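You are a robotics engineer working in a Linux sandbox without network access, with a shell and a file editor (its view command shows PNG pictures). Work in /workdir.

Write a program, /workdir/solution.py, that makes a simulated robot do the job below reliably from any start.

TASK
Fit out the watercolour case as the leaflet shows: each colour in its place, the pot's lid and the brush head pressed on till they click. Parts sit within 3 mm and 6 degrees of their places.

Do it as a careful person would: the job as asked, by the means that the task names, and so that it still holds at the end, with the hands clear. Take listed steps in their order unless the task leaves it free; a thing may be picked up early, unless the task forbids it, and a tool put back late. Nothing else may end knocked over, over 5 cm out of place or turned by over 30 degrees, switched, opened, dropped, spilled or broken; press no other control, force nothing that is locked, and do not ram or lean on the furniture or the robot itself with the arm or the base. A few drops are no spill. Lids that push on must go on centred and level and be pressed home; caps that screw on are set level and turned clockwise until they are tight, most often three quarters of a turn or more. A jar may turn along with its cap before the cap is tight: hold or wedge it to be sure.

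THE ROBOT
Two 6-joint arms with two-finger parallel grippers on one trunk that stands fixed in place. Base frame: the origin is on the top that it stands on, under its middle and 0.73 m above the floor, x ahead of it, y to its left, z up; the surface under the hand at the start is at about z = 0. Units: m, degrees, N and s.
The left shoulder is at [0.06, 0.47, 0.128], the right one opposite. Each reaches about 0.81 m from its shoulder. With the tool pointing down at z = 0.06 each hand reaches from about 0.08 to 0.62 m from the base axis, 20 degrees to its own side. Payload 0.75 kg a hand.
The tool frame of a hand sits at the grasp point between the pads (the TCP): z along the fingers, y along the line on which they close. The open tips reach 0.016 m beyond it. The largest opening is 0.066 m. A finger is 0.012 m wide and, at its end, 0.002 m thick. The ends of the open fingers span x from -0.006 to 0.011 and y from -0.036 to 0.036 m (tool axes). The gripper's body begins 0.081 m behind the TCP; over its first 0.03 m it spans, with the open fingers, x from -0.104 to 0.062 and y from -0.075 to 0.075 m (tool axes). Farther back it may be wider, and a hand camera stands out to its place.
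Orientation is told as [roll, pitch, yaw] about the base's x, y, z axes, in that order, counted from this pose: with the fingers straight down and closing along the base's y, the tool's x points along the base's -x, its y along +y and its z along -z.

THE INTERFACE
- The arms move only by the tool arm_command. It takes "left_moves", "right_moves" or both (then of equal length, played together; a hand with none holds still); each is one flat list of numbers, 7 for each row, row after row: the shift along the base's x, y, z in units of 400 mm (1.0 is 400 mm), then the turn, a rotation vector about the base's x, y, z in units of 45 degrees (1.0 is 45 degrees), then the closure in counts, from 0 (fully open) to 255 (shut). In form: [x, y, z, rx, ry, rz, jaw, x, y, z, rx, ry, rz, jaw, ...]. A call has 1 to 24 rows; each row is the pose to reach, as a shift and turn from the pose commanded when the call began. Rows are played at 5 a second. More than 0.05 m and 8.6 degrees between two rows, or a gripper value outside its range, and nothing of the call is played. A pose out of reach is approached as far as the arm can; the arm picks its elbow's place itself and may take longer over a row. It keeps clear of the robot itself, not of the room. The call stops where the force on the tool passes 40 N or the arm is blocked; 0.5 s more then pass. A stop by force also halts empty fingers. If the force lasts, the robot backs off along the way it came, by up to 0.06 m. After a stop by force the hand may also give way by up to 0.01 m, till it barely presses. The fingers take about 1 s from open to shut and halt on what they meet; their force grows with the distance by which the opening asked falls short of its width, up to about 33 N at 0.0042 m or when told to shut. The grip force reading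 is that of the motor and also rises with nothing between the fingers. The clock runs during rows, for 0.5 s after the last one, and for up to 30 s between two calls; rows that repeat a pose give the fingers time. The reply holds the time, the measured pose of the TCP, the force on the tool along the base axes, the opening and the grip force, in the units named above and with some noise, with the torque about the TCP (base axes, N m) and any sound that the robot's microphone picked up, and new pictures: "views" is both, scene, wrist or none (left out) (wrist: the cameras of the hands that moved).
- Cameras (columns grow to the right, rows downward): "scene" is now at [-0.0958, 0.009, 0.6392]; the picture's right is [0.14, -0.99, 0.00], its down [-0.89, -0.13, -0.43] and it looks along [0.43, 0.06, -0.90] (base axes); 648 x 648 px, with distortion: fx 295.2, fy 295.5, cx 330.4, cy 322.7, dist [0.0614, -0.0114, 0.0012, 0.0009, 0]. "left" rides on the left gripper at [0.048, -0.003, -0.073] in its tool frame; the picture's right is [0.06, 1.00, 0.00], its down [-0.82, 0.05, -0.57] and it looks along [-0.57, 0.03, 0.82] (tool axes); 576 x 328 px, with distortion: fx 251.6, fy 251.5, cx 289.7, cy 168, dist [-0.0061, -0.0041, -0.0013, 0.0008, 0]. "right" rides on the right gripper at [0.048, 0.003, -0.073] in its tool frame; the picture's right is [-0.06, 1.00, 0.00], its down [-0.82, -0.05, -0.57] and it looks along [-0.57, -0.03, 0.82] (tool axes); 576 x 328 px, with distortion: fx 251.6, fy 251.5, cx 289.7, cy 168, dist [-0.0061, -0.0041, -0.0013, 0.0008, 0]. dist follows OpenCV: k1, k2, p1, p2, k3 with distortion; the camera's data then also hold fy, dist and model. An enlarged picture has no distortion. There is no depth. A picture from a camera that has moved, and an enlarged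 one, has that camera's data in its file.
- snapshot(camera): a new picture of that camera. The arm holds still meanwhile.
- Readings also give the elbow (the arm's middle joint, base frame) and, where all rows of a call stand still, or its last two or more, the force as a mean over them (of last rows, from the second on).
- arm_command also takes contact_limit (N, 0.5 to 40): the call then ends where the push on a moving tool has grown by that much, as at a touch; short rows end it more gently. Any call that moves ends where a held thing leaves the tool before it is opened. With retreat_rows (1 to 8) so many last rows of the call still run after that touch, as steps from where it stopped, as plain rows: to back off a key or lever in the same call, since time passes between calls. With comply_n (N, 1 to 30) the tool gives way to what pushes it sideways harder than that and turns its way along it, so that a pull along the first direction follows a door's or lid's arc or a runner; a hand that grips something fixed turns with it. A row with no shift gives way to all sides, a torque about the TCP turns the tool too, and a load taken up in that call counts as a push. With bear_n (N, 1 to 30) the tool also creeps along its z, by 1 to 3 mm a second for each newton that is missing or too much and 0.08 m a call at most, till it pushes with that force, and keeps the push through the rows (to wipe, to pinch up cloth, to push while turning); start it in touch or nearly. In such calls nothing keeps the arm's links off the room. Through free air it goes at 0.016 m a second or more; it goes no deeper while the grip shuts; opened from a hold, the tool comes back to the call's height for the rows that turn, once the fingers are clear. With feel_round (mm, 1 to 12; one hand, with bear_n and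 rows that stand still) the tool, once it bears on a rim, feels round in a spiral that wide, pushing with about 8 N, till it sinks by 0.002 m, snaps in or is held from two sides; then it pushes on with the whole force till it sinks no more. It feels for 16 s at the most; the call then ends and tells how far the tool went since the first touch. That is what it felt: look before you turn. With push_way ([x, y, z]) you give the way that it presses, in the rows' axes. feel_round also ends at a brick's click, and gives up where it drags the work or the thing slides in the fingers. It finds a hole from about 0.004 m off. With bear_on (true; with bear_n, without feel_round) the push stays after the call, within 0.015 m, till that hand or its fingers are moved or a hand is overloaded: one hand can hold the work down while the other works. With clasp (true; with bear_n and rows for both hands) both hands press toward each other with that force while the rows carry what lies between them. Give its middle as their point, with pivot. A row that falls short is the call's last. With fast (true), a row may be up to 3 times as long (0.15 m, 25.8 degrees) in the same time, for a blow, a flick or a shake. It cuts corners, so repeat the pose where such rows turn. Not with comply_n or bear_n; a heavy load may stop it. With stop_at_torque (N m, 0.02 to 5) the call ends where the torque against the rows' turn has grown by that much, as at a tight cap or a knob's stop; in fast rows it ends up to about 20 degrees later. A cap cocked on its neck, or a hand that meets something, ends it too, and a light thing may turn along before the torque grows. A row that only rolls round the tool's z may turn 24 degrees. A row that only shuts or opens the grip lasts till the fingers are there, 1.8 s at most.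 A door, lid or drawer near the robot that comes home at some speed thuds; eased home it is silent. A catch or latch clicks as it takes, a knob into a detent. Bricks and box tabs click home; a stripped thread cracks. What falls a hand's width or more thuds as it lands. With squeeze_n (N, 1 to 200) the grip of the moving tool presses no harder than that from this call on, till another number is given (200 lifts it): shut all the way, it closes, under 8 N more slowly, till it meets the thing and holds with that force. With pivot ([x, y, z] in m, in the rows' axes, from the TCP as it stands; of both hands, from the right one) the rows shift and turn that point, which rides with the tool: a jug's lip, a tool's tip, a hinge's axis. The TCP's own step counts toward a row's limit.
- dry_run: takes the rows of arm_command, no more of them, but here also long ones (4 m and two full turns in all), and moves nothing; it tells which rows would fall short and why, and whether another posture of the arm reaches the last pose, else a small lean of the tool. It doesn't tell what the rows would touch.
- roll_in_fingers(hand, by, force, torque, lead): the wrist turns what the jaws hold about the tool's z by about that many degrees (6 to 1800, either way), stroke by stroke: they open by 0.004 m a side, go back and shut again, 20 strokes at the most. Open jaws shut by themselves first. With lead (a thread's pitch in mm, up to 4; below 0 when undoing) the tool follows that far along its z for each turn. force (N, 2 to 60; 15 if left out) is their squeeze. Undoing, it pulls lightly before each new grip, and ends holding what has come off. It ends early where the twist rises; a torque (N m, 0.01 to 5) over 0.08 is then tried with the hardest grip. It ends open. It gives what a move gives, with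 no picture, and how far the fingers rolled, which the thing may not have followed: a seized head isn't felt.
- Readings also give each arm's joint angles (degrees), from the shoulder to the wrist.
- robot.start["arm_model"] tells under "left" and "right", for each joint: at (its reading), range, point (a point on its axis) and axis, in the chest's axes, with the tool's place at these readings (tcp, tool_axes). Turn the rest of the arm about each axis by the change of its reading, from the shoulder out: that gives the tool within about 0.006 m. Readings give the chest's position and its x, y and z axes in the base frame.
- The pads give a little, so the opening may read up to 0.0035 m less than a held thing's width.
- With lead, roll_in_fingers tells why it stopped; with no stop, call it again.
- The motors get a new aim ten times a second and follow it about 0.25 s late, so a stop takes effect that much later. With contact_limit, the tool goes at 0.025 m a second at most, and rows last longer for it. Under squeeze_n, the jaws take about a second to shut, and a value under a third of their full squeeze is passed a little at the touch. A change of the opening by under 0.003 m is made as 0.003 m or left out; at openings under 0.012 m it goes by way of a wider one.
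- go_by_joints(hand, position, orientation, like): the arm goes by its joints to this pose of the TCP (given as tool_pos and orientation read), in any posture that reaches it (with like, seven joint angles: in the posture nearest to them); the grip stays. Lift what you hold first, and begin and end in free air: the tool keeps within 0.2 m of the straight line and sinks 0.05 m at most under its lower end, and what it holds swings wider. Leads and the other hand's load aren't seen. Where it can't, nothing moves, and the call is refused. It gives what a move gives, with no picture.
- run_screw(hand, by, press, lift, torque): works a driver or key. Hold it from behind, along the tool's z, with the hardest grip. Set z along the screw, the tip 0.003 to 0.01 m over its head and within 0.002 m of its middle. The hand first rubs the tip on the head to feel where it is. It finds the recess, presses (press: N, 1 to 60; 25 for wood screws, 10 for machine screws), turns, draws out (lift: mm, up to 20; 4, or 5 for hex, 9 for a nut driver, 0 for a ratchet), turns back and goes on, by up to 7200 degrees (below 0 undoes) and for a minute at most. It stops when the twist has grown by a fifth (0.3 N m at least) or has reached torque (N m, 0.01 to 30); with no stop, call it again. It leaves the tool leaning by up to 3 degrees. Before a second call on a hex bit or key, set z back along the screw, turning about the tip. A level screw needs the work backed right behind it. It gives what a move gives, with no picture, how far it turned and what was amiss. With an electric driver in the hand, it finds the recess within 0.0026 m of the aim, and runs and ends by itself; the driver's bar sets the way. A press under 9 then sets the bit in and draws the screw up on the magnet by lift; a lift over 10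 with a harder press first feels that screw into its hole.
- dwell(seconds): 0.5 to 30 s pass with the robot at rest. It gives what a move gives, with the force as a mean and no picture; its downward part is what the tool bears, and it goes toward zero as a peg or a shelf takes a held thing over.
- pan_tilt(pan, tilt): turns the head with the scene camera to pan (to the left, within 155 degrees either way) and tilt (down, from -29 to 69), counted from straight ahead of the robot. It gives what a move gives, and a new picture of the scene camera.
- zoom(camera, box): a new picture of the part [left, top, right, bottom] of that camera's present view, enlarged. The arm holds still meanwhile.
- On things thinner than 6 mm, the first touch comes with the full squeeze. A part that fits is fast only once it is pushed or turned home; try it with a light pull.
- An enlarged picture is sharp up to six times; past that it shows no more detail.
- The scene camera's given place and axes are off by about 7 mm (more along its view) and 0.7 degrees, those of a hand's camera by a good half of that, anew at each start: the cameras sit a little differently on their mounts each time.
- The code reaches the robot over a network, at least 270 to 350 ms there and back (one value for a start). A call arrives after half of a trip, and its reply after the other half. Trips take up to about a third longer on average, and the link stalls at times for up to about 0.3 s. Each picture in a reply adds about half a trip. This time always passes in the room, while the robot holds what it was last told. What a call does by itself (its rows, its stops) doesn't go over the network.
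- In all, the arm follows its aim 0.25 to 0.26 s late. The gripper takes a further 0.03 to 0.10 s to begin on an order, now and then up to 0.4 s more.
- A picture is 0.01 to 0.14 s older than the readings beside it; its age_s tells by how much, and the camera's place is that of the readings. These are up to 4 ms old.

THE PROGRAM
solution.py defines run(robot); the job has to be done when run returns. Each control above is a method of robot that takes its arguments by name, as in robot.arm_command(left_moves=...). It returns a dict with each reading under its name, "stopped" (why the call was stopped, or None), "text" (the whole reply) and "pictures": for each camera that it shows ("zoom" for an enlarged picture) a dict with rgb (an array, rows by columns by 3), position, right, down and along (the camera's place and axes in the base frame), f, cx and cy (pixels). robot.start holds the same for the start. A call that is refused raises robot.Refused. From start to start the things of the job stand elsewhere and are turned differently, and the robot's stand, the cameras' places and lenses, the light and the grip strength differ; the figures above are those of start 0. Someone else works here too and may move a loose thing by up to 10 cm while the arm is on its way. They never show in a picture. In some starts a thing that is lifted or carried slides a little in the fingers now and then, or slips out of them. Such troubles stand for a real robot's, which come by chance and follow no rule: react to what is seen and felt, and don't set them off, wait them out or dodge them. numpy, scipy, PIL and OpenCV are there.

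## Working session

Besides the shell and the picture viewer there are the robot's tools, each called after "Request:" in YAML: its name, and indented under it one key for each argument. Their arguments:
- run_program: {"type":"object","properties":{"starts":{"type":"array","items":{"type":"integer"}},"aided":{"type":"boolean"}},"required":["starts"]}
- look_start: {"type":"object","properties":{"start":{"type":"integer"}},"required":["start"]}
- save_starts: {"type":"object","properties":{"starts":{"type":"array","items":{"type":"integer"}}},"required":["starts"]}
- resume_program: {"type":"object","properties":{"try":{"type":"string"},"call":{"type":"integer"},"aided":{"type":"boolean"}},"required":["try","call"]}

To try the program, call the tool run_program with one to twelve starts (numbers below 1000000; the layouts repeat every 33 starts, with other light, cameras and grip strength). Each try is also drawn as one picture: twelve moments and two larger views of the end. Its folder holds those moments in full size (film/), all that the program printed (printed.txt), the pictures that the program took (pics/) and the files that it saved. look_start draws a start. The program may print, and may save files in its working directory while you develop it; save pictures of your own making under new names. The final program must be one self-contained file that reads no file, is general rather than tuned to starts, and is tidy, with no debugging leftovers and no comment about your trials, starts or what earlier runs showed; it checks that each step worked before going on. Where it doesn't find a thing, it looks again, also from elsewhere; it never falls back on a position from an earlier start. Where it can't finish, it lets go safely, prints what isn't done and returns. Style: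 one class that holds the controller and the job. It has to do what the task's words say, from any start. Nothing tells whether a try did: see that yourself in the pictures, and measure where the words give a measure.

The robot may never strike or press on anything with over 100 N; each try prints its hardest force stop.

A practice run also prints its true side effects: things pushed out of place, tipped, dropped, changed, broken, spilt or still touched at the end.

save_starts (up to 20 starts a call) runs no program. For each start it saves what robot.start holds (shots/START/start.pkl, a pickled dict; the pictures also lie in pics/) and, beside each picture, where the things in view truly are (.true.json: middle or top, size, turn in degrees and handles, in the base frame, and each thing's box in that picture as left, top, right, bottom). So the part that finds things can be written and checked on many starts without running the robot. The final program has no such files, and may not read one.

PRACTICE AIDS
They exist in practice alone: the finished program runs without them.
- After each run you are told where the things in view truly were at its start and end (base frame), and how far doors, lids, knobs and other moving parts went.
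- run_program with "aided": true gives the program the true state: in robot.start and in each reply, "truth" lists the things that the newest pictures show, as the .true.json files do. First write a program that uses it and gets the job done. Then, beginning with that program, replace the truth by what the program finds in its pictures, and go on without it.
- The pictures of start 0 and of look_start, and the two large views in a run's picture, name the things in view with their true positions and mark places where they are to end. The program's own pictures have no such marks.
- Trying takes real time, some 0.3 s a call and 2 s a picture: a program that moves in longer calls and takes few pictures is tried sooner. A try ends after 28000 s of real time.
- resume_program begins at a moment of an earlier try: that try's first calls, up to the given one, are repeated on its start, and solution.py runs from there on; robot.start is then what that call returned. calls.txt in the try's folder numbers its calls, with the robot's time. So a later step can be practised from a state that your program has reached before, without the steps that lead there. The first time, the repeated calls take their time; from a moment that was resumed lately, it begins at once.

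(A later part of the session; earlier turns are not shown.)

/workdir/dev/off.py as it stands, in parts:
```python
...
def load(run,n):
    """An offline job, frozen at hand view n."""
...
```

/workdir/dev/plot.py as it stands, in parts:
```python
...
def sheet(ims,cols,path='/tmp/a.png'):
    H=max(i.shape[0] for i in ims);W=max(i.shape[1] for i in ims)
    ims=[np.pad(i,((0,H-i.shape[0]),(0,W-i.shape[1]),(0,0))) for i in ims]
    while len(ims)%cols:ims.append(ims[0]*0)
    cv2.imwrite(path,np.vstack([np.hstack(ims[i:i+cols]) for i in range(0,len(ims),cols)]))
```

```bash
cd /workdir; cat src/c_vision.py src/h_calibrate.py; cat dev/scn.py; cat dev/devjob.py
```

```text
# ---------------------------------------------------------------- pictures

def camera_pose(picture):
    axes = np.column_stack([picture["right"], picture["down"], picture["along"]])
    return rigid(Rotation.from_matrix(axes).as_matrix(), 1000 * np.array(picture["position"]))


def make_view(picture, pose):
    rgb = np.asarray(picture["rgb"], np.float32)
    return SimpleNamespace(rgb=rgb, smooth=cv2.GaussianBlur(rgb, (0, 0), 0.7), pose=pose,
                           f=picture["f"], centre=np.array([picture["cx"], picture["cy"]]),
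                           free=np.ones(rgb.shape[:2], np.uint8), white=None, shade=0)


def project(view, points):
    local = (points - view.pose[:3, 3]) @ view.pose[:3, :3]
    return view.f * local[..., :2] / np.maximum(local[..., 2:], 1) + view.centre


def sample(image, pixels):
    flat = pixels.reshape(-1, 2).astype(np.float32)
    padded = np.resize(flat, (len(flat) // 256 + 1, 256, 2))
    values = cv2.remap(image, padded, None, cv2.INTER_LINEAR, borderMode=cv2.BORDER_REPLICATE)
    return values.reshape(-1, 3)[:len(flat)].reshape(pixels.shape[:-1] + (3,))


def in_sight(view, pixels):
    height, width = view.free.shape
    column, row = np.moveaxis(np.clip(pixels, 0, [width - 1, height - 1]).astype(int), -1, 0)
    inside = (column > 2) & (row > 2) & (column < width - 3) & (row < height - 3)
    return inside & (view.free[row, column] > 0)


def covered(points, eye, things):
    """Which points lie in or behind any of these things."""
    hidden = np.zeros(points.shape[:-1], bool)
    for thing in things:
        to_thing, half = inverse(thing.pose), thing.shape.half + [0.4, 0.4, -0.3]
        start = spin(to_thing, points) + to_thing[:3, 3]
        way = spin(to_thing, eye - points) + 1e-9
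        ends = (-half - start) / way, (half - start) / way
        enter, leave = np.minimum(*ends).max(-1), np.maximum(*ends).min(-1)
        if thing.shape.is_round:
            nearest = -(start * way)[..., :2].sum(-1) / (way[..., :2] ** 2).sum(-1)
            closest = start + way * np.clip(nearest, np.maximum(enter, 0), leave)[..., None]
            leave = np.where(np.hypot(closest[..., 0], closest[..., 1]) < half[0], leave, -1)
        hidden |= np.maximum(enter, 0) < np.minimum(leave, 1)
    return hidden


def visible_edges(view, thing, others):
    """World points, pixels, picture normals, weights and polarities of the edges in sight."""
    eye = view.pose[:3, 3]
    points, directions, weights = outline(thing.shape.edges, (inverse(thing.pose) @ view.pose)[:3, 3])
    points, directions = carry(thing.pose, points), spin(thing.pose, directions)
    pixels = project(view, points)
    tangents = unit(project(view, points + 0.1 * directions) - pixels)
    keep = (weights > 0) & in_sight(view, pixels)
    keep[keep] = ~covered(points[keep], eye, [other for other in others if other is not thing])
    normals = tangents[:, ::-1] * [-1, 1]
    return SimpleNamespace(points=points[keep], pixels=pixels[keep], normals=normals[keep],
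                           weights=weights[keep], polarity=thing.shape.edges[keep, 16],
                           rows=keep, share=weights[keep].sum() / max(weights.sum(), 1e-9))


def seek_edges(view, edges, reach):
    """Offset along its normal (pixels) and strength of the picture's edge nearest to each point."""
    steps = np.arange(-reach - 2, reach + 3)
    normals = edges.normals[:, None, None]
    patch = (edges.pixels[:, None, None] + normals * steps[:, None, None]
             + normals[..., ::-1] * [1, -1] * np.array([-2, -0.7, 0.7, 2])[:, None])
    profile = sample(view.smooth, patch).mean(2)
    change = (profile[:, 2:] - profile[:, :-2]) / 2
    strength = np.sqrt((change ** 2).mean(2))
    before, here, after = strength[:, :-2], strength[:, 1:-1], strength[:, 2:]
    peak = (here >= before) & (here > after)
    merit = peak * here / (here + 3) * np.exp(-0.5 * (steps[2:-2] / (0.6 * reach)) ** 2)
    merit *= np.where(change[:, 1:-1].sum(2) * edges.polarity[:, None] < 0, 0.3, 1)
    best = np.arange(len(merit)), merit.argmax(1)
    bend = np.minimum(before[best] - 2 * here[best] + after[best], -1e-6)
    offset = steps[2:-2][best[1]] + np.clip(0.5 * (before[best] - after[best]) / bend, -0.5, 0.5)
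    return offset, here[best] * peak[best]


def pixels_per_mm(view, place):
    return view.f / max((place - view.pose[:3, 3]) @ view.pose[:3, 2], 1)


def leeway(lengths, degrees, axes=np.eye(4)):
    """Weights of a pose's prior, from the expected errors along and about the given axes."""
    spread = np.r_[np.broadcast_to(lengths, 3), DEG * np.broadcast_to(degrees, 3)]
    return np.kron(np.eye(2), axes[:3, :3].T) / spread[:, None]


def fit(view, priors, others=(), camera=None, reaches=(4, 3, 2, 2)):
    """Moves things, and the camera if it has a prior, till their edges lie on the picture's.

    priors is a list of (thing, leeway); a thing whose leeway is None stays. Each thing gets
    .match, the share of its visible edges that were found, and .share, the share in sight.
    Returns the summed weight of the edges found.
    """
    things = [thing for thing, _ in priors]
    loose = [(item, prior, item.pose) for item, prior in [*priors, (view, camera)]
             if prior is not None]
    for reach in reaches:
        slopes, offsets, weights = [], [], []
        for thing in things:
            edges = visible_edges(view, thing, others)
            offset, strength = seek_edges(view, edges, reach)
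            local = (edges.points - view.pose[:3, 3]) @ view.pose[:3, :3]
            pull = np.column_stack([edges.normals, -(edges.normals * local[:, :2]).sum(1) / local[:, 2]])
            pull = spin(view.pose, pull * view.f / local[:, 2:])
            slopes.append(np.hstack([
                np.hstack([pull, np.cross(edges.points - item.pose[:3, 3], pull)])
                * ((item is thing) - (item is view)) for item, _, _ in loose]))
            offsets.append(offset)
            weights.append(edges.weights * strength ** 2 / (strength ** 2 + 2))
        slopes, offsets, weights = np.vstack(slopes), np.hstack(offsets), np.hstack(weights)
        held = np.zeros((slopes.shape[1],) * 2)
        for i, (_, prior, _) in enumerate(loose):
            held[6 * i:6 * i + 6, 6 * i:6 * i + 6] = prior.T @ prior
        drift = np.hstack([gap(item.pose, start) for item, _, start in loose])
        step = np.zeros(len(drift))
        for scale in (0.5 * reach, 0.3 * reach, 0.2 * reach, 0.2 * reach):
            robust = slopes.T * weights / (1 + ((offsets - slopes @ step) / scale) ** 2)
            step = np.linalg.solve(robust @ slopes + held, robust @ offsets - held @ drift)
        for i, (item, _, _) in enumerate(loose):
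            item.pose = nudged(item.pose, step[6 * i:6 * i + 6])
    evidence = 0
    for thing in things:
        edges = visible_edges(view, thing, others)
        tolerance = 0.6 + 0.12 * pixels_per_mm(view, thing.pose[:3, 3])
        offset, strength = seek_edges(view, edges, 2)
        found = np.exp(-0.5 * (offset / tolerance) ** 2) * np.sqrt(strength ** 2 / (strength ** 2 + 9))
        dx, dy = (edges.pixels - project(view, thing.pose[:3, 3])).T
        sector = (np.arctan2(dy, dx) * 4 / np.pi + 4).astype(int)
        totals, hits = (np.bincount(sector, edges.weights * part) + 1e-9 for part in (1, found))
        all_round = np.exp(totals @ np.log(0.04 + 0.96 * hits / totals) / (totals.sum() + 1e-9))
        thing.match = all_round * totals.sum() / (totals.sum() + 0.06 * thing.shape.edges[:, 15].sum())
        thing.share = edges.share
        evidence += hits.sum()
    return evidence


def fit_best(view, item, starts, priors, others=(), camera=None):
    """Fits with an item (a thing or the view) at each of several starts, and keeps the best."""
    items = [view] + [thing for thing, _ in priors]
    prior = next(prior for other, prior in [*priors, (view, camera)] if other is item)
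    expected, poses, results = item.pose, [other.pose for other in items], []
    for start in starts:
        for other, pose in zip(items, poses):
            other.pose = start if other is item else pose
        evidence = fit(view, priors, others, camera, (5, 4, 3, 2, 2))
        surprise = np.log1p(np.sum((prior @ gap(item.pose, expected)) ** 2) / 4)
        results.append((evidence - 3 * surprise, [dict(vars(other)) for other in items]))
    for other, state in zip(items, max(results, key=lambda result: result[0])[1]):
        vars(other).update(state)


def colour_fit(view, model, poses, others=()):
    """How well (0 to 1) the picture has the model's colours at each pose."""
    eye, skin = view.pose[:3, 3], model.skin
    if not len(skin):
        return np.ones(len(poses))
    spots = skin[:, None, :3] + grid(*[np.linspace(-1, 1, 4)] * 2) @ skin[:, 3:9].reshape(-1, 2, 3)
    points = carry(poses, spots.reshape(-1, 3)).reshape(-1, *spots.shape)
    normals = spin(poses, np.cross(skin[:, 3:6], skin[:, 6:9]))
    pixels = project(view, points)
    facing = (unit(eye - points) * unit(normals)[:, :, None]).sum(-1)
    weights = ((facing - 0.2).clip(0) * np.linalg.norm(normals, axis=-1, keepdims=True)
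               * in_sight(view, pixels) * ~covered(points, eye, others))
    painted = skin[:, 9:] == ANY_PAINT
    paints = np.array(list(PAINTS.values()))[:len(PAINTS) if painted.any() else 1]
    colours = np.where(painted, paints[:, None], skin[:, 9:])[:, None, :, None]
    seen = sample(view.smooth, pixels) / view.white
    level = (seen * unit(colours)).sum(-1)
    hue_error = np.sqrt(((seen ** 2).sum(-1) - level ** 2).clip(0)) / (0.05 + 0.06 * level)
    upness, full = unit(normals)[..., 2:].clip(0), np.linalg.norm(colours, axis=-1)
    mean = (level * weights).sum(-1, keepdims=True) / (weights.sum(-1, keepdims=True) + 1e-9)
    mean = np.clip(mean, (0.25 + 0.45 * upness ** 2) * (1 - view.shade) * full, 1.4 * full)
    evenness = np.maximum(upness, painted[:, :1]) * (1 - 2 * view.shade)
    level_error = (level - mean) / (0.04 + mean * (0.3 - 0.22 * evenness))
    agreement = 1 / (1 + (hue_error ** 2 + level_error ** 2) ** 2 / 4)
    shares = weights / (weights.sum((1, 2), keepdims=True) + 1e-3)
    telling = (5 * shares[:, painted[:, 0]].sum((1, 2)) + ~painted.any() + view.shade).clip(0, 1)
    return (0.78 + 0.22 * telling) * (agreement * shares).sum((2, 3)).max(0)


def paint_misfits(view, pan, others):
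    """How much worse than the best each paint fits a pan: on its top (row 0) or its underside (row 1)."""
    eye, place = view.pose[:3, 3], pan.pose[:3, 3]
    facing = unit(eye - place) @ pan.pose[:3, 2]
    side = 1 if facing > 0 else -1
    points = carry(pan.pose, grid(np.linspace(-6, 6, 5), np.linspace(-11, 11, 7), [7 * side]))
    pixels, upness = project(view, points), max(side * pan.pose[2, 2], 0)
    shown = in_sight(view, pixels) & ~covered(points, eye, [o for o in others if o is not pan])
    if shown.sum() < 6 or abs(facing) < max(0.25, 0.5 / pixels_per_mm(view, place)):
        return np.zeros((2, len(PAINTS)))
    tint = np.median(sample(view.smooth, pixels[shown]), 0) / view.white + 1e-3
    sheens = np.array([0, 0.02 + 0.15 * view.shade])[:, None, None]
    paints = (0.55 + 0.5 * upness) * np.array([*PAINTS.values(), (1, 1, 1)]) + sheens
    hue_error = (tint / tint.sum() - paints / paints.sum(2, keepdims=True)) / 0.03
    level_error = np.log(tint.sum() / paints.sum(2)) / (0.5 - 0.25 * upness + 0.3 * view.shade)
    *painted, bare = np.log1p((hue_error ** 2).sum(2) + level_error ** 2).min(0)
    return np.array([painted, [bare] * len(painted)])[::side] - min(*painted, bare)


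def turn_over(pan):
    """Takes the other broad face of a pan for its top."""
    pan.pose, pan.paints = pan.pose @ turn(X, np.pi), pan.paints[::-1]


def edge_maps(view, plane, cells, cell):
    """Edge strength (0 to 1) in eight directions on a square grid of a plane, 2 * cells + 1 wide."""
    fine = max(1, round(cell * pixels_per_mm(view, plane[:3, 3]) / 1.2))
    pitch, width = cell / fine, 2 * cells * fine + 1
    on_plane = np.array([[pitch, 0, -cells * cell], [0, pitch, -cells * cell], [0, 0, 0], [0, 0, 1]])
    lens = np.array([[view.f, 0, view.centre[0]], [0, view.f, view.centre[1]], [0, 0, 1]])
    warp = lens @ (inverse(view.pose) @ plane @ on_plane)[:3]
    image, free = (cv2.warpPerspective(source, warp, (width, width),
                                       flags=cv2.INTER_LINEAR | cv2.WARP_INVERSE_MAP)
                   for source in (view.smooth, view.free))
    free = cv2.erode(free, np.ones((5, 5), np.uint8))
    dx, dy = cv2.Sobel(image, -1, 1, 0, scale=1 / 8), cv2.Sobel(image, -1, 0, 1, scale=1 / 8)
    mean = np.full((1, 3), 1 / 3, np.float32)
    xx, xy, yy = (cv2.blur(cv2.transform(a, mean), (3, 3)) for a in (dx * dx, dx * dy, dy * dy))
    maps = []
    for angle in np.arange(8) * np.pi / 8:
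        cos, sin = float(np.cos(angle)), float(np.sin(angle))
        along = np.maximum(xx * cos ** 2 + 2 * xy * cos * sin + yy * sin ** 2, 0)
        clear = np.maximum(np.sqrt(np.maximum(xx + yy - along, 0)) - 1.3 * np.sqrt(along), 0)
        strength = np.where(free > 0, clear / (clear + 1.5), np.float32(0.2))
        maps.append(cv2.GaussianBlur(strength, (0, 0), 0.45 * fine)[::fine, ::fine])
    return np.array(maps)


def search(view, edges, poses, plane, extent, cell, count=48):
    """Slides each pose within a plane, by up to extent either way, and scores its edges.

    Returns the best score at each shift, the number of the pose that has it, and the shifts.
    """
    points, directions, weights = outline(edges, (inverse(poses) @ view.pose)[:, :3, 3])
    points, directions = carry(poses, points), spin(poses, directions)
    total = np.cumsum(weights + 1e-9, axis=1)
    marks = (np.arange(count) + 0.5) / count * total[:, -1:]
    chosen = np.arange(len(poses))[:, None], (total[:, None] < marks[..., None]).sum(2)
    source = (inverse(plane) @ view.pose)[:3, 3]
    spots = []
    for p in points[chosen], points[chosen] + 0.1 * directions[chosen]:
        ray = carry(inverse(plane), p) - source
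        spots.append((source - ray * source[2] / ray[..., 2:])[..., :2] / cell)
    tangent = spots[1] - spots[0]
    sector = np.round(np.arctan2(tangent[..., 1], tangent[..., 0]) * 8 / np.pi).astype(int) % 8
    spot, slide = np.clip(np.round(spots[0]), -250, 250).astype(int), int(np.ceil(extent / cell))
    margin = np.abs(spot).max()
    maps = (1000 * edge_maps(view, plane, slide + margin, cell)).astype(np.uint16)
    span = 2 * slide + 1
    windows = sliding_window_view(maps, (span, span), axis=(1, 2))
    scores = np.array([windows[k, s[:, 1] + margin, s[:, 0] + margin].sum(0, dtype=np.uint16)
                       for k, s in zip(sector, spot)])
    steps = cell * np.arange(-slide, slide + 1)
    shifts = steps[None, :, None] * plane[:3, 0] + steps[:, None, None] * plane[:3, 1]
    evidence = total[:, -1] / (total[:, -1] + 0.06 * edges[:, 15].sum())
    return scores * (evidence / (900 * count)).astype(np.float32)[:, None, None], shifts
< truncated lines 266-341 >
...n = SimpleNamespace(shape=CASE, pose=self.case.pose)
            rough = len(sightings) < 3
            doubt = 1 if rough else 0.35
            seen.pose = matches(view, seen, 45 * doubt, doubt * grid(*[(-3, 0, 3)] * 2, range(-8, 9, 2)),
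                                doubt * np.arange(-14, 15, 7))[0]
            fit(view, [(seen, leeway(15, 5))], reaches=(8, 6, 5, 4, 3, 2, 2))
            if seen.match > 0.45:
                view.pose = self.case.pose @ inverse(seen.pose) @ view.pose
                self.balance(view, arm.name)
                sightings.append((arm.q, view.pose @ inverse(arm.mount)))
                x = least_squares(misfits, x, loss="soft_l1", x_scale="jac").x
                misfits(x)
            if len(sightings) == 7:
                return
        raise RuntimeError("the %s hand's camera doesn't show the case" % arm.name)
from off import *
import re
class Fake:
    Refused=KeyError
    def __init__(s,run):
        s.fs=sorted(glob.glob(rundir(run)+'/pics/*.json'),key=lambda f:int(os.path.basename(f).split('_')[0]))[3:]
    def pic(s):
        f=s.fs.pop(0);j=json.load(open(f));j['rgb']=cv2.imread(f[:-4]+'png')[...,::-1];return j
    def pan_tilt(s,**k):return dict(pictures=dict(scene=s.pic()))
    def zoom(s,**k):return dict(pictures=dict(zoom=s.pic()))
    def dry_run(s,**k):return dict(text='')
def scene(run):
    J=scene_job('043_start19');J.robot=Fake(run);J.casts={};J.grasps={m.name:grasps(m) for m in PARTS};J.find_case();J.in_vain=[]
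    for a in J.arms:a.offsets=np.zeros(6);a.base=np.eye(4);a.drift=np.eye(4)
    J.is_allowed=lambda arm,tool:room_to_base(arm.links,J.joints(arm,tool))>0
    return J
def put(J,model,x,y,z,yaw):
    t=SimpleNamespace(shape=model,pose=shift((x,y,z))@turn(Z,yaw*DEG),looks=0);J.things.append(t);return t
def fill(J,n):
    for p in J.places[:n]:p.thing=SimpleNamespace(shape=p.shape,pose=J.seat(p));J.things.append(p.thing)
def why(J,t):
    ob=J.obstacles(t);o=J.grasps[t.shape.name];tools=(t.pose@symmetries(t.shape)[:,None]@o.poses).reshape(-1,4,4);w=np.tile(o.widths,len(tools)//len(o.widths));k=tools[:,2,2]<-.4;tools,w=tools[k],w[k]
    for arm in J.arms:
        st=J.strain(arm,tools)+J.strain(arm,shift(30*Z)@tools);ok=np.isfinite(st);print(arm.name,'reachable',ok.sum(),'of',len(ok))
        if not ok.any():continue
        R=np.array([[clearance(T[None],gripper_points(x+8),[b])[0] for b in ob] for T,x in zip(tools[ok],w[ok])]);rb=room_to_base(arm.links,J.joints(arm,tools[ok]))
        for i in np.argsort(-np.minimum(R.min(1),rb))[:4]:print('   w',w[ok][i],'lean %.0f'%(angle_between(tools[ok][i,:3,2],-Z)/DEG),'room %.1f'%R[i].min(),'by',R[i].argmin(),'base %.0f'%rb[i],'strain %.1f'%st[ok][i])
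if __name__=='__main__':
    J=scene('044_start22');print(short(J.case.pose),short(J.leaflet.pose));d=J.case.pose[:3,3]-(355.2,32.8,26);print(d)
    fill(J,2)
    for name,a in(('beige',(167,73,7,-167)),('red',(630,268,7,67)),('purple',(543,29,10,168))):
        t=put(J,PAN,*(np.array(a[:3])+d),a[3]);print(name);why(J,t)
    J=scene('044_start26');print(short(J.case.pose),short(J.leaflet.pose));d=J.case.pose[:3,3]-(355.5,133.5,26);print(d)
    t=put(J,PAN,*(np.array((177,411,7))+d),116);print('yellow');why(J,t)
    t=put(J,CARRIER,*(np.array((125,-24,6))+d),-115);print('carrier');why(J,t)
    J=scene('044_start23');print(short(J.case.pose),short(J.leaflet.pose));d=J.case.pose[:3,3]-(357.5,183,26);print(d)
    t=put(J,PAN,*(np.array((185,564,7))+d),168);print('red');why(J,t)
import pickle,copy,time,os
from main import *
import main
np.set_printoptions(precision=2,suppress=True,linewidth=200)
def short(p):return gap(p,np.eye(4))/np.repeat([1,DEG],3)
def dg(a,b):return gap(a,b)/np.repeat([1,DEG],3)
MODELS={m.name:m for m in(*PARTS,CASE,BOARD,LEAFLET)}
def fake_leaflet(J):return SimpleNamespace(shape=LEAFLET,pose=J.case.pose@shift((195,12,-26))@turn(Y,-60*DEG)@shift(LEAFLET.half*[1,0,-1]))
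def draw(v,things,others=(),sc=1):
    im=cv2.resize(np.ascontiguousarray(np.clip(v.rgb,0,255).astype(np.uint8)[...,::-1]),None,fx=sc,fy=sc,interpolation=cv2.INTER_CUBIC)
    for t in things:
        e=visible_edges(v,t,others);off,st=seek_edges(v,e,2);tol=0.6+0.12*pixels_per_mm(v,t.pose[:3,3])
        for p,w,o,s in zip(e.pixels,e.weights,off,st):
            f=np.exp(-.5*(o/tol)**2)*np.sqrt(s*s/(s*s+9))
            cv2.circle(im,tuple(int(x) for x in np.round(((p+.5)*sc-.5)*16)),int(8+16*w),(0,int(255*f),int(255*(1-f))),-1,cv2.LINE_AA,4)
    return im
class Counter:
    def __init__(s,robot,n=0):s.r=robot;s.n=n;s.start=robot.start;s.Refused=robot.Refused;s.keys=set(robot.start);s.hook=None
    def __getattr__(s,name):
        f=getattr(s.r,name)
        def call(**k):
            s.n+=1;r=f(**k)
            if s.hook:s.hook(name,r)
            return r
        return call
class Pk(pickle.Pickler):
    def persistent_id(s,o):
        if isinstance(o,SimpleNamespace):
            if hasattr(o,'hull'):return o.name
            if hasattr(o,'smooth'):return 'view'
class Un(pickle.Unpickler):
    def persistent_load(s,i):return MODELS.get(i)
class Dev(Job):
    def save(s):
        Pk(open(f'dbg/state{s.robot.n}.pk','wb')).dump({k:v for k,v in vars(s).items() if k not in('robot','out','pics','reply','grasps','truth','troubles') and not callable(v)});s.log('state',s.robot.n)
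    @classmethod
    def resume(cls,robot,run,n):
        import glob
        s=cls.__new__(cls);vars(s).update(Un(open(glob.glob(f'/workdir/runs/{run}*/dbg/state{n}.pk')[0],'rb')).load())
        s.robot=Counter(robot,n);s.robot.hook=s.hook;s.out=open('log.txt','w');s.pics=[];s.t0=time.time();os.makedirs('dbg',exist_ok=True);s.grasps={m.name:grasps(m) for m in PARTS};s.prepare=lambda:None;s.nt=0;s.troubles=(RuntimeError,ValueError,IndexError,cv2.error,robot.Refused);s.clicks=0;s.earlier=getattr(s,"earlier",[]);s.in_vain=getattr(s,"in_vain",[]);s.leaflet=getattr(s,"leaflet",None) or fake_leaflet(s)
        for a in s.arms:a.clicked=False
        for p,f in zip(s.places,places_in(s.case)):vars(p).update({k:v for k,v in vars(f).items() if k not in('thing','base')})
        return s
    def hook(s,name,r):
        if r.get('heard'):s.log('HEARD',r['heard'])
    def go(s,f=None):
        try:(f or s.run)()
        except Exception as e:
            import traceback;s.log('EXC',traceback.format_exc()[-700:] if not isinstance(e,KeyError) else e)
        finally:s.dump()
    def __init__(s,robot):
        s.t0=time.time();s.pics=[];s.tag='';s.out=open('log.txt','w');s.n=0;s.t=0;s.truth=robot.start.get('truth',[]);os.makedirs('dbg',exist_ok=True);robot=Counter(robot);robot.hook=s.hook;super().__init__(robot)
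    def log(s,*a):print(s.n,'%.0fs'%s.t,*[('%.2f'%x if isinstance(x,float) else x) for x in a],file=s.out,flush=True)
    def read(s,arm,reply):
        super().read(arm,reply);s.t=reply.get('t',0);s.reply=reply
        if reply.get('stopped'):s.log('STOPPED',reply['stopped'])
        if 'out of reach' in reply.get('text',''):s.log('SHORT',[l for l in reply['text'].split('\n') if 'out of reach' in l],(arm.q/DEG).round())
    def show(s,label,things,v=None,others=None):
        im=draw(v or s.view,things,s.things if others is None else others);cv2.putText(im,f'{s.n} {label}',(4,14),0,.5,(0,255,255));cv2.imwrite(f'dbg/{s.n:03d}_{label.split()[0]}.png',im)
    def hand_view(s,arm,points):
        v=s.view=super().hand_view(arm,points);s.n+=1
        s.keep(dict(n=s.n,casts=s.casts,drift=arm.drift,placed={p.name:[i for i,t in enumerate(s.things) if t is p.thing] for p in s.places if p.thing},camera=arm.name,rgb=v.rgb.astype(np.uint8),f=v.f,centre=v.centre,pose=v.pose,tag=s.tag,opening=arm.opening,tool=s.tool(arm),q=arm.q,free=np.packbits(v.free),held=arm.held and arm.held.shape.name,grasp=arm.grasp,things=[(t.shape.name,t.pose.copy()) for t in s.things]))
        return v
    def keep(s,d):pickle.dump(d,open(f'dbg/{s.n:03d}.pkl','wb'))
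    def survey(s):
        super().survey();s.log('survey',[(t.shape.name,round(float(t.score),2)) for t in s.things if hasattr(t,'score') and t.score<.66],'missing',[m.name for m in PARTS if s.missing(m)])
    def inspect(s,point,distance,follow_up=True):
        if not s.sweep and not any(s.missing(p.shape) for p in s.places if p.name in s.only):return
        n=len(s.things);super().inspect(point,distance,follow_up);s.log('inspect',point,[(t.shape.name,round(float(t.score),2),t.pose[:3,3],t.pose[2,2].round(2)) for t in s.things[n:]]);s.show('inspect',s.things[n:])
    def plan(s,thing,seat=None,variety=0):
        p=super().plan(thing,seat,variety)
        if getattr(s,'dry',None):s.log('dry',len(s.dry),'ok',sorted(a for a,b in s.dry if b)[::6],'no',sorted(a for a,b in s.dry if not b)[::-6]);s.dry=[]
        if p:s.log('== plan',s.tag,p.arm.name,'final' if p.final else 'stage',float(p.cost),'lean',(angle_between(np.array([(thing.pose@p.grasp)[:3,2],(p.goal@p.grasp)[:3,2]]),-Z)/DEG).round(),thing.pose[:3,3].round(),p.goal[:3,3].round())
        return p
    only=None;sweep=True
    def advance(s,place):
        if s.only and place.name not in s.only:return
        if place.tries>s.most:raise KeyError('too many tries')
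        s.tag=place.name;s.save();return super().advance(place)
    def refind(s,arm,thing):
        b=thing.pose
        try:return super().refind(arm,thing)
        finally:s.log('refind',float(thing.score),dg(thing.pose,b).round(1),*([list(PAINTS)[thing.paints.min(0).argmin()],thing.paints.min(1)] if thing.shape is PAN else []));s.show('refind %.2f'%thing.score,[thing])
    def take(s,thing,plan):
        try:super().take(thing,plan)
        finally:s.log('took',plan.arm.opening,float(plan.width))
        if thing.shape.name in s.drop:
            s.drop=[d for d in s.drop if d!=thing.shape.name];arm=plan.arm
            r=np.random.default_rng(int(abs(thing.pose[0,3])*1000));way=unit((plan.goal-thing.pose)[:3,3]*[1,1,0])*r.uniform(10,45)+r.uniform(5,25)*Z
            s.reach(arm,shift(way)@s.tool(arm),5,10);s.reach(arm,nudged(s.tool(arm),np.r_[0,0,0,s.tip*DEG*turn(Z,r.uniform(0,6.3))[:3,0]]),5,10)
            s.grip(arm,FULL_OPENING);s.play(arm,np.array([arm.aim]*5));s.rise(arm,60);s.grip(arm,0);raise RuntimeError('DROP emulated')
    tip=0;most=99;drop=();drop_high=0
    def measure_grasp(s,arm,others=()):
        b=inverse(arm.grasp)
        try:super().measure_grasp(arm,others)
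        finally:s.log('  grasp',float(arm.held.match),dg(inverse(arm.grasp),b));s.show('grasp',[arm.held],others=())
    def register(s,arm,place):
        b=arm.drift;bp=place.base.thing.pose;super().register(arm,place);base=place.base.thing;T=s.tool(arm)
        s.log('  reg',float(s.case.match),float(base.match),dg(T,inverse(arm.drift)@T),*(['base',dg(base.pose,bp)[[0,1,5]]] if base is not s.case else []))
        s.show('register',[s.case]+[base]*(base is not s.case)+[arm.held]*bool(arm.held))
    def lower(s,arm,goal,height):
        s.goal=goal;a=dg(s.tool(arm)@inverse(arm.grasp),goal);r=super().lower(arm,goal,height)
        s.log('  lower',float(height),a[[0,1,2,5]],'->',dg(s.tool(arm)@inverse(arm.grasp),goal),'f',arm.force.round());return r
    def play(s,arm,aims,**k):
        q0,a0=arm.q,arm.aim
        try:return super().play(arm,aims,**k)
        finally:
            if s.pressing:s.log('    p',dg(s.tool(arm)@inverse(arm.grasp),s.goal).round(1),arm.force.round())
            r=s.reply;s.pics.append(dict(arm=arm.name,q0=q0,a0=a0,aim=aims[-1],q=arm.q,bias=arm.bias,anchored=arm.anchored,f=r[arm.name+'_contact_force'],mf=r.get(arm.name+'_mean force'),m=r[arm.name+'_moment'],held=bool(arm.held),k=k,t=s.t,stopped=r['stopped'],rows=len(aims)))
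    def move(s,arm,path,pace=40,free=True):
        s.before=s.tool(arm),arm.q;s.moves=getattr(s,'moves',0)+1;super().move(arm,path,pace,free)
    def plunge(s,arm,goal,place):
        depth=place.depth;s.goal=goal;s.moves=0;super().plunge(arm,goal,place);T,q=s.before;h=(T@inverse(arm.grasp)-goal)[2,3];r=s.has_entered(arm,goal,place);F=shift(-place.shape.half[2]*Z)
        s.cross=s.tool(arm,s.swung(arm,q,depth-h))@inverse(arm.grasp)
        s.log('  plunge',r,s.moves,'h %.1f'%(h-depth),dg(s.cross@F,shift(depth*Z)@goal@F)[[0,1,3,4,5]].round(1),'->',dg(s.tool(arm)@inverse(arm.grasp)@F,goal@F)[:3].round(1),'f',arm.force.round());return r
    def rub(s,arm,goal,radius,centre):
        r=super().rub(arm,goal,radius,centre);s.goal=goal;F=shift(-arm.held.shape.half[2]*Z);s.log('  rub',radius,dg(s.tool(arm)@inverse(arm.grasp)@F,s.goal@F).round(1),'f',arm.force.round());return r
    def push_home(s,arm,goal,place):
        r=super().push_home(arm,goal,place)
        if not r or place.depth>8:s.log('  HOME' if r else '  NOT HOME',dg(s.tool(arm)@inverse(arm.grasp),goal).round(1))
        return r
    def is_allowed(s,arm,tool):
        n=s.robot.n;r=super().is_allowed(arm,tool)
        if s.robot.n>n:s.dry=getattr(s,'dry',[])+[(round(float(room_to_base(arm.links,s.joints(arm,tool)))),r)]
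        return r
    def press(s,arm,goal):
        s.goal=goal;s.pressing=True
        try:r=super().press(arm,goal)
        finally:s.pressing=False
    pressing=False
    def let_go(s,arm):
        super().let_go(arm)
    def note(s,trouble):
        s.log('TROUBLE',trouble);s.nt=getattr(s,'nt',0)+1
        if isinstance(trouble,(ValueError,IndexError,cv2.error)):
            import traceback;s.log(traceback.format_exc()[-600:])
        if s.nt>getattr(s,'limit',6):raise KeyError('too many troubles')
    def sits(s,view,thing,place):
        import main
        got={};fb=main.fit_best
        def spy(v,item,*a,**k):fb(v,item,*a,**k);got['pose']=item.pose
        main.fit_best=spy
        try:r=super().sits(view,thing,place)
        finally:main.fit_best=fb
        t=SimpleNamespace(shape=thing.shape,pose=got['pose']);N=[*PAINTS,'white'];m=paint_misfits(view,t,[o for o in s.things if o is not thing]) if thing.shape is PAN else None
        if m is not None:m=np.r_[m[0],m[1,0]]
        s.log('CHECK' if view.shade else 'REVIEW',place.name,bool(r),float(thing.match),dg(nearest_twin(t.shape,t.pose,s.seat(place)),s.seat(place)).round(1),*([N[np.argsort(m)[0]],N[np.argsort(m)[1]],float(np.sort(m)[1])] if m is not None else []))
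        if not view.shade:s.n+=1
        s.show('check',[t],view,[o for o in s.things if o is not thing]);return r
    def review(s):
        if s.only and any(not p.thing for p in s.places if p.name in s.only):return
        super().review()
        if s.only and all(p.thing for p in s.places if p.name in s.only):raise KeyError('done')
    def scene_view(s,centre,half):
        v=super().scene_view(centre,half);s.sv=getattr(s,'sv',0)+1;return v
    def dump(s):
        s.log('END real %.0f cpu %.0f'%(time.time()-s.t0,time.process_time()),[p.name for p in s.places if not p.thing and (not s.only or p.name in s.only)])
        pickle.dump(dict(start=s.robot.start,pics=s.pics,case=s.case.pose,scene=s.scene_pose,board=s.board.pose,casts=s.casts,arms=[{k:v for k,v in vars(a).items() if k!='held'} for a in s.arms]),open('log.pkl','wb'))
```

```bash
cd /workdir; ls shots | tr '\n' ' '; echo; ls shots/0 shots/0/pics; python3 -c "
import json
j=json.load(open('shots/0/pics/000_scene.true.json'))
print(type(j)); print(json.dumps(j)[:1500])"; cat dev/off.py | head -50; ls runs/044_start22 | head; cat runs/044_start22/printed.txt | sort | uniq -c | sort -rn | head
```

```text
0 1 10 11 2 3 4 5 6 7 8 9 
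shots/0:
pics
start.pkl

shots/0/pics:
000_left.json
000_left.png
000_left.true.json
000_right.json
000_right.png
000_right.true.json
000_scene.json
000_scene.png
000_scene.true.json
<class 'dict'>
{"time_s": 0.0, "things": [{"name": "pan carrier", "centre": [0.512, -0.074, 0.018], "size": [0.166, 0.038, 0.012], "yaw": -91.0, "tilt": 0, "foot_top_z": [0.012, 0.024], "box": [357, 210, 421, 232]}, {"name": "pan carrier", "centre": [0.185, -0.22, 0.013], "size": [0.166, 0.038, 0.012], "yaw": -91.0, "tilt": 21, "foot_top_z": [0.0, 0.025], "box": [405, 325, 484, 353]}, {"name": "yellow paint pan", "centre": [0.213, 0.203, 0.019], "size": [0.02, 0.031, 0.014], "yaw": 167.0, "tilt": 0, "foot_top_z": [0.012, 0.026], "box": [256, 296, 272, 309]}, {"name": "orange paint pan", "centre": [0.177, 0.283, 0.007], "size": [0.02, 0.031, 0.014], "yaw": 138.0, "tilt": 0, "foot_top_z": [0.0, 0.014], "box": [220, 305, 236, 321]}, {"name": "red paint pan", "centre": [0.3, 0.349, 0.019], "size": [0.02, 0.031, 0.014], "yaw": -46.0, "tilt": 0, "foot_top_z": [0.012, 0.026], "box": [207, 257, 222, 272]}, {"name": "pink paint pan", "centre": [0.394, 0.52, 0.007], "size": [0.02, 0.031, 0.014], "yaw": -74.0, "tilt": 0, "foot_top_z": [0.0, 0.014], "box": [158, 224, 170, 236]}, {"name": "purple paint pan", "centre": [0.209, 0.091, 0.019], "size": [0.02, 0.031, 0.014], "yaw": 162.0, "tilt": 0, "foot_top_z": [0.012, 0.026], "box": [302, 303, 318, 316]}, {"name": "blue paint pan", "centre": [0.259, 0.456, 0.019], "size": [0.02, 0.031, 0.014], "yaw": -21.0, "tilt": 0, "foot_top_z": [0.012, 0.026], "box": [158, 266, 175, 279]}, {"name": "teal paint pan", "centre": [0.226, 0.272, 0.019], "size": [0.02, 0.03
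import sys,glob,os
os.environ['OMP_NUM_THREADS']=os.environ['OPENBLAS_NUM_THREADS']='1'
sys.path.insert(0,'/workdir');sys.path.insert(0,'/workdir/dev')
from devjob import *
from plot import sheet
def rundir(run):return sorted(glob.glob('/workdir/runs/'+run+'*'))[0]
def load(run,n):
    """An offline job, frozen at hand view n."""
    p=pickle.load(open(f'{rundir(run)}/dbg/{n:03d}.pkl','rb'))
    J=Job.__new__(Job);J.things=[SimpleNamespace(shape=MODELS[m],pose=q) for m,q in p['things']]
    J.board,J.case=J.things[:2];J.places=places_in(J.case);J.casts=p['casts'];J.grasps={m.name:grasps(m) for m in PARTS} if 0 else None
    for pl in J.places:
        if 'placed' in p:
            k=p['placed'].get(pl.name) or p['placed'].get(pl.name[:-4])
            if k:pl.thing=J.things[k[0]]
        elif pl.base.thing:
            pl.thing=next((t for t in J.things if t.shape is pl.shape and np.linalg.norm((t.pose-J.seat(pl))[:3,3])<1.5),None)
    v=make_view(dict(rgb=p['rgb'],f=p['f'],cx=p['centre'][0],cy=p['centre'][1]),p['pose'])
    v.free=np.unpackbits(p['free'])[:v.free.size].reshape(v.free.shape).copy()
    v.shade=.45;J.doubts=[];J.earlier=[];J.leaflet=fake_leaflet(J);J.p=p;J.view=v;J.look_at=lambda *a,**k:J.balance(v,p['camera']);J.tool=lambda arm,q=None:arm.drift@inverse(p.get('drift',np.eye(4)))@p['tool']
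    J.arm=SimpleNamespace(name=p['camera'],opening=p['opening'],grasp=p['grasp'],drift=p.get('drift',np.eye(4)),held=None)
    if p['held']:
        c=[t for t in J.things if t.shape.name==p['held'] and all(t is not pl.thing for pl in J.places)]
        J.arm.held=min(c,key=lambda t:np.linalg.norm((t.pose-p['tool'])[:3,3]))
    return J
def nearest(J,name=None):
    T=J.p['tool'];c=[t for t in J.things[2:] if name in(None,t.shape.name)]
    return min(c,key=lambda t:np.linalg.norm((inverse(T)@t.pose)[:3,3]*[1,1,.1]))
def numbers(run,kind):return sorted(int(os.path.basename(f)[:-len(kind)-5]) for f in glob.glob(f'{rundir(run)}/dbg/*_{kind}.png'))
import json
def scene_job(run,state=None):
    r=rundir(run);L=pickle.load(open(r+'/log.pkl','rb'))
    f=sorted(glob.glob(r+'/dbg/state*.pk'),key=lambda s:int(s.split('state')[-1][:-3]))
    f=f[0] if state is None else [x for x in f if int(x.split('state')[-1][:-3])<=state][-1]
    J=Job.__new__(Job);vars(J).update(Un(open(f,'rb')).load());J.r=r;J.earlier=getattr(J,"earlier",[]);J.in_vain=getattr(J,"in_vain",[]);J.leaflet=getattr(J,"leaflet",None) or fake_leaflet(J);return J
def scene_pic(J,n):
    f=f'{J.r}/pics/{n:03d}_zoom.json';j=json.load(open(f));im=cv2.imread(f[:-4]+'png')[...,::-1]
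    return J.balance(make_view(dict(rgb=im,f=j['f'],cx=j['cx'],cy=j['cy']),J.scene_pose),'scene') if im.shape[0]==648 else None
calls.txt
film
film.png
pics
printed.txt
solution.py
     19 Trying again: the fingers can't get at the red pan
     17 Trying again: the fingers can't get at the beige pan
      4 Trying again: the fingers can't get at the purple pan
      1 Trying again: the pan is not where it was
      1 Not done: red pan, beige pan
```

Request:
save_starts:
  starts: [12,13,14,15,16,17,18,19,20,21,22,23,24,25,26,27]

```text
shots/12: start.pkl, pics/000_scene.true.json, pics/000_right.true.json, pics/000_left.true.json
shots/13: start.pkl, pics/000_scene.true.json, pics/000_right.true.json, pics/000_left.true.json
shots/14: start.pkl, pics/000_scene.true.json, pics/000_right.true.json, pics/000_left.true.json
shots/15: start.pkl, pics/000_scene.true.json, pics/000_right.true.json, pics/000_left.true.json
shots/16: start.pkl, pics/000_scene.true.json, pics/000_right.true.json, pics/000_left.true.json
shots/17: start.pkl, pics/000_scene.true.json, pics/000_right.true.json, pics/000_left.true.json
shots/18: start.pkl, pics/000_scene.true.json, pics/000_right.true.json, pics/000_left.true.json
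shots/19: start.pkl, pics/000_scene.true.json, pics/000_right.true.json, pics/000_left.true.json
shots/20: start.pkl, pics/000_scene.true.json, pics/000_right.true.json, pics/000_left.true.json
shots/21: start.pkl, pics/000_scene.true.json, pics/000_right.true.json, pics/000_left.true.json
shots/22: start.pkl, pics/000_scene.true.json, pics/000_right.true.json, pics/000_left.true.json
shots/23: start.pkl, pics/000_scene.true.json, pics/000_right.true.json, pics/000_left.true.json
shots/24: start.pkl, pics/000_scene.true.json, pics/000_right.true.json, pics/000_left.true.json
shots/25: start.pkl, pics/000_scene.true.json, pics/000_right.true.json, pics/000_left.true.json
shots/26: start.pkl, pics/000_scene.true.json, pics/000_right.true.json, pics/000_left.true.json
shots/27: start.pkl, pics/000_scene.true.json, pics/000_right.true.json, pics/000_left.true.json
```

```bash
cd /workdir; ls runs/044_start22/film; ls runs/044_start22/pics | wc -l; cat dev/t27.py; cat dev/pmap.py; cat dev/s.py; cat dev/plot.py
```

```text
00_0s.png
01_78s.png
02_226s.png
03_442s.png
04_850s.png
05_1252s.png
06_1789s.png
07_2442s.png
08_3332s.png
09_3890s.png
10_4548s.png
11_5046s.png
2572
import sys,glob,json,cv2,numpy as np
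sys.path.insert(0,'/workdir/dev')
from plot import sheet
run=sys.argv[1];fs=sorted(glob.glob(f'/workdir/runs/{run}/pics/*.json'),key=lambda f:int(f.split('/')[-1].split('_')[0]))
if len(sys.argv)==2:
    print(json.load(open(fs[20])))
    print(''.join('S' if cv2.imread(f[:-4]+'png').shape[0]==648 else 'h' for f in fs))
else:
    cols,sc=int(sys.argv[2]),float(sys.argv[3]);ns=eval('['+sys.argv[4]+']');out=[]
    for n in ns:
        f=[f for f in fs if int(f.split('/')[-1].split('_')[0])==n][0];im=cv2.imread(f[:-4]+'png')
        if im.shape[0]==648:im=cv2.copyMakeBorder(cv2.resize(im,(328,328),interpolation=cv2.INTER_AREA),0,0,124,124,0)
        im=cv2.resize(im,None,fx=sc,fy=sc,interpolation=cv2.INTER_AREA);cv2.putText(im,str(n),(4,14),0,.5,(0,255,255));out.append(im)
    sheet(out,cols)
import sys,glob
def pmap(run):
    fs=sorted(int(f.split('/')[-1].split('_')[0]) for f in glob.glob(f'/workdir/runs/{run}/pics/*_zoom.json'))
    C=[l.split() for l in open(f'/workdir/runs/{run}/calls.txt')];z=[(int(c[0]),c[1]) for c in C if c[3]=='zoom'];assert len(z)==len(fs)
    return dict(zip(fs,z)),C
if __name__=='__main__':
    m,C=pmap(sys.argv[1]);a,b=int(sys.argv[2]),int(sys.argv[3]);inv={v[0]:k for k,v in m.items()};t=0
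    for c in C:
        if m[a][0]<=int(c[0])<=m[b][0]:print(c[0],'%.1f'%(float(c[1])-t),c[3][:3],inv.get(int(c[0]),''),end=' | ')
        t=float(c[1])
import sys,glob,cv2,os
sys.path.insert(0,'/workdir/dev')
from plot import sheet
run=sorted(glob.glob('/workdir/runs/'+sys.argv[1]+'*'))[0];F=[]
for a in sys.argv[4:]:F+=sorted(glob.glob(f'{run}/dbg/*{a}*.png'))
sc=float(sys.argv[3]);print([os.path.basename(f) for f in F])
sheet([cv2.resize(cv2.imread(f),None,fx=sc,fy=sc,interpolation=cv2.INTER_AREA) for f in F],int(sys.argv[2]))
import numpy as np,cv2
COL=[(200,0,0),(0,150,0),(0,0,220),(200,120,0),(150,0,150),(0,150,150),(0,0,0)]
def plot(series,title='',size=(420,300),lines=True,lim=None):
    W,H=size;im=np.full((H,W,3),255,np.uint8)
    xs=np.concatenate([np.asarray(s[0],float) for s in series]);ys=np.concatenate([np.asarray(s[1],float) for s in series])
    x0,x1,y0,y1=lim or (xs.min(),xs.max()+1e-9,ys.min(),ys.max()+1e-9)
    f=lambda x,y:(int(35+(x-x0)/(x1-x0)*(W-45)),int(H-20-(y-y0)/(y1-y0)*(H-40)))
    for t in np.linspace(y0,y1,5):
        cv2.line(im,f(x0,t),f(x1,t),(220,220,220));cv2.putText(im,f'{t:.3g}',(0,f(x0,t)[1]),0,.35,(0,0,0))
    for t in np.linspace(x0,x1,5):
        cv2.line(im,f(t,y0),f(t,y1),(220,220,220));cv2.putText(im,f'{t:.3g}',(f(t,y0)[0]-10,H-5),0,.35,(0,0,0))
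    for i,(x,y) in enumerate(series):
        P=[f(a,b) for a,b in zip(x,y)]
        for p in P:cv2.circle(im,p,2,COL[i%7][::-1],-1)
        if lines:cv2.polylines(im,[np.array(P)],False,COL[i%7][::-1])
    cv2.putText(im,title,(40,12),0,.45,(0,0,0));return im
def sheet(ims,cols,path='/tmp/a.png'):
    H=max(i.shape[0] for i in ims);W=max(i.shape[1] for i in ims)
    ims=[np.pad(i,((0,H-i.shape[0]),(0,W-i.shape[1]),(0,0))) for i in ims]
    while len(ims)%cols:ims.append(ims[0]*0)
    cv2.imwrite(path,np.vstack([np.hstack(ims[i:i+cols]) for i in range(0,len(ims),cols)]))
```

View /workdir/runs/044_start22/film/11_5046s.png

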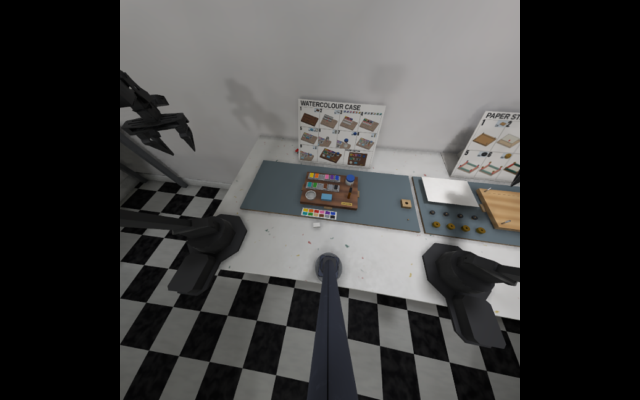

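```bash
cd /workdir; python3 - <<'P'
import json,glob,numpy as np,cv2
im=np.full((800,1400,3),255,np.uint8)
f=lambda x,y:(int(700-y*1000),int(740-x*1000))
names=set()
for s in range(28):
    T={}
    for fn in glob.glob(f'shots/{s}/pics/*.true.json'):
        for t in json.load(open(fn))['things']:T[(t['name'],tuple(t.get('centre',t.get('top',[0]))))]=t
    case=[t for t in T.values() if 'case' in t['name']]
    lf=[t for t in T.values() if 'leaf' in t['name'] or 'stand' in t['name'] or 'board' in t['name']]
    if s in(0,22,26):print(s,[(t['name'],t.get('centre'),t.get('size'),t.get('yaw')) for t in T.values() if 'pan' not in t['name']])
    for t in T.values():
        names.add(t['name'])
        if 'centre' not in t:continue
        c=t['centre'];n=t['name']
        col=(0,0,255) if 'paint pan' in n else (255,0,0) if 'carrier' in n else (0,150,0) if t['size'][0]<.1 else (200,200,200)
        r=cv2.boxPoints(((700-c[1]*1000,740-c[0]*1000),(t['size'][1]*1000,t['size'][0]*1000),-t.get('yaw',0)))
        cv2.polylines(im,[r.astype(np.int32)],True,col)
cv2.circle(im,f(0,0),53,0);
for y in(.47,-.47):cv2.circle(im,f(.06,y),108,0);cv2.circle(im,f(.06,y),80,0)
cv2.imwrite('/tmp/a.png',im);print(names)
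P
```

```text
0 [('mixing dish', [0.372, -0.171, 0.021], [0.05, 0.05, 0.018], 10.0), ('blotting block', [0.28, -0.168, 0.023], [0.05, 0.032, 0.022], 167.0)]
22 [('mixing dish', [0.311, -0.168, 0.021], [0.05, 0.05, 0.018], -74.0), ('blotting block', [0.217, -0.177, 0.023], [0.05, 0.032, 0.022], 28.0)]
26 [('mixing dish', [0.525, -0.183, 0.019], [0.05, 0.05, 0.018], 151.0), ('blotting block', [0.265, -0.066, 0.023], [0.05, 0.032, 0.022], 20.0)]
{'mixing dish', 'orange paint pan', 'pan carrier', 'brown paint pan', 'green paint pan', 'pink paint pan', 'blue paint pan', 'teal paint pan', 'black paint pan', 'beige paint pan', 'yellow paint pan', 'purple paint pan', 'red paint pan', 'grey paint pan', 'blotting block'}
```

View /tmp/a.png

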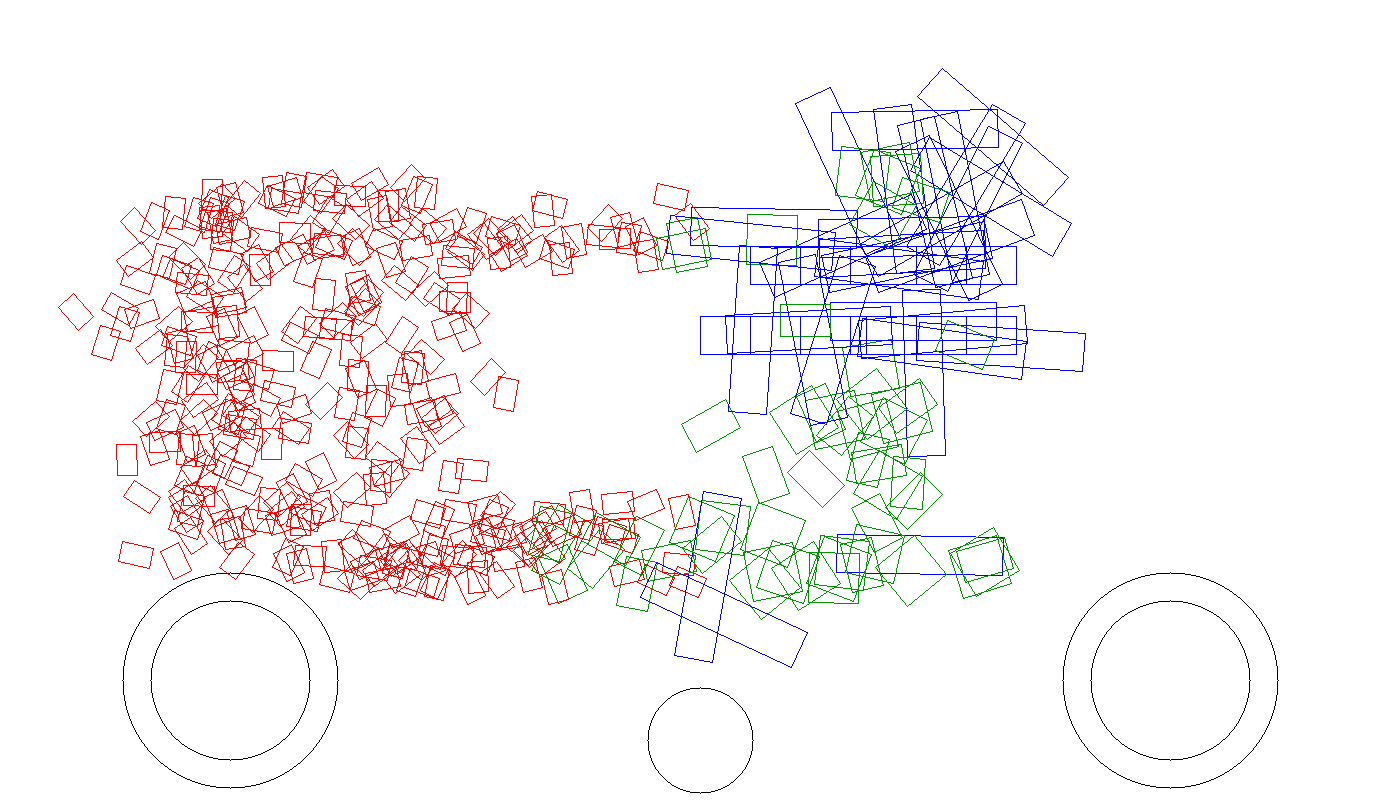

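```bash
cd /workdir; python3 - <<'P'
import json,glob,numpy as np,cv2,sys
sys.path.insert(0,'dev')
from plot import sheet
fs=sorted(glob.glob('runs/044_start22/pics/*_zoom.json'),key=lambda f:int(f.split('/')[-1].split('_')[0]))
P=np.array([.63,.268,.007]);out=[];seen=[]
for f in fs:
    j=json.load(open(f))
    p=np.array(j['position']);d=P-p;z=d@j['along']
    if z<=0:continue
    u=j['f']*(d@j['right'])/z+j['cx'];v=j['f']*(d@j['down'])/z+j['cy']
    if p[2]<.55 and 0<u<576 and 0<v<328 and not any(np.linalg.norm(p-s)<.05 for s in seen):
        seen.append(p);im=cv2.imread(f[:-4]+'png');cv2.putText(im,f.split('/')[-1][:4]+str(p.round(2)),(4,14),0,.5,(0,255,255));out.append(im)
print(len(out));sheet(out[:6],2)
P
```

```text
9
```

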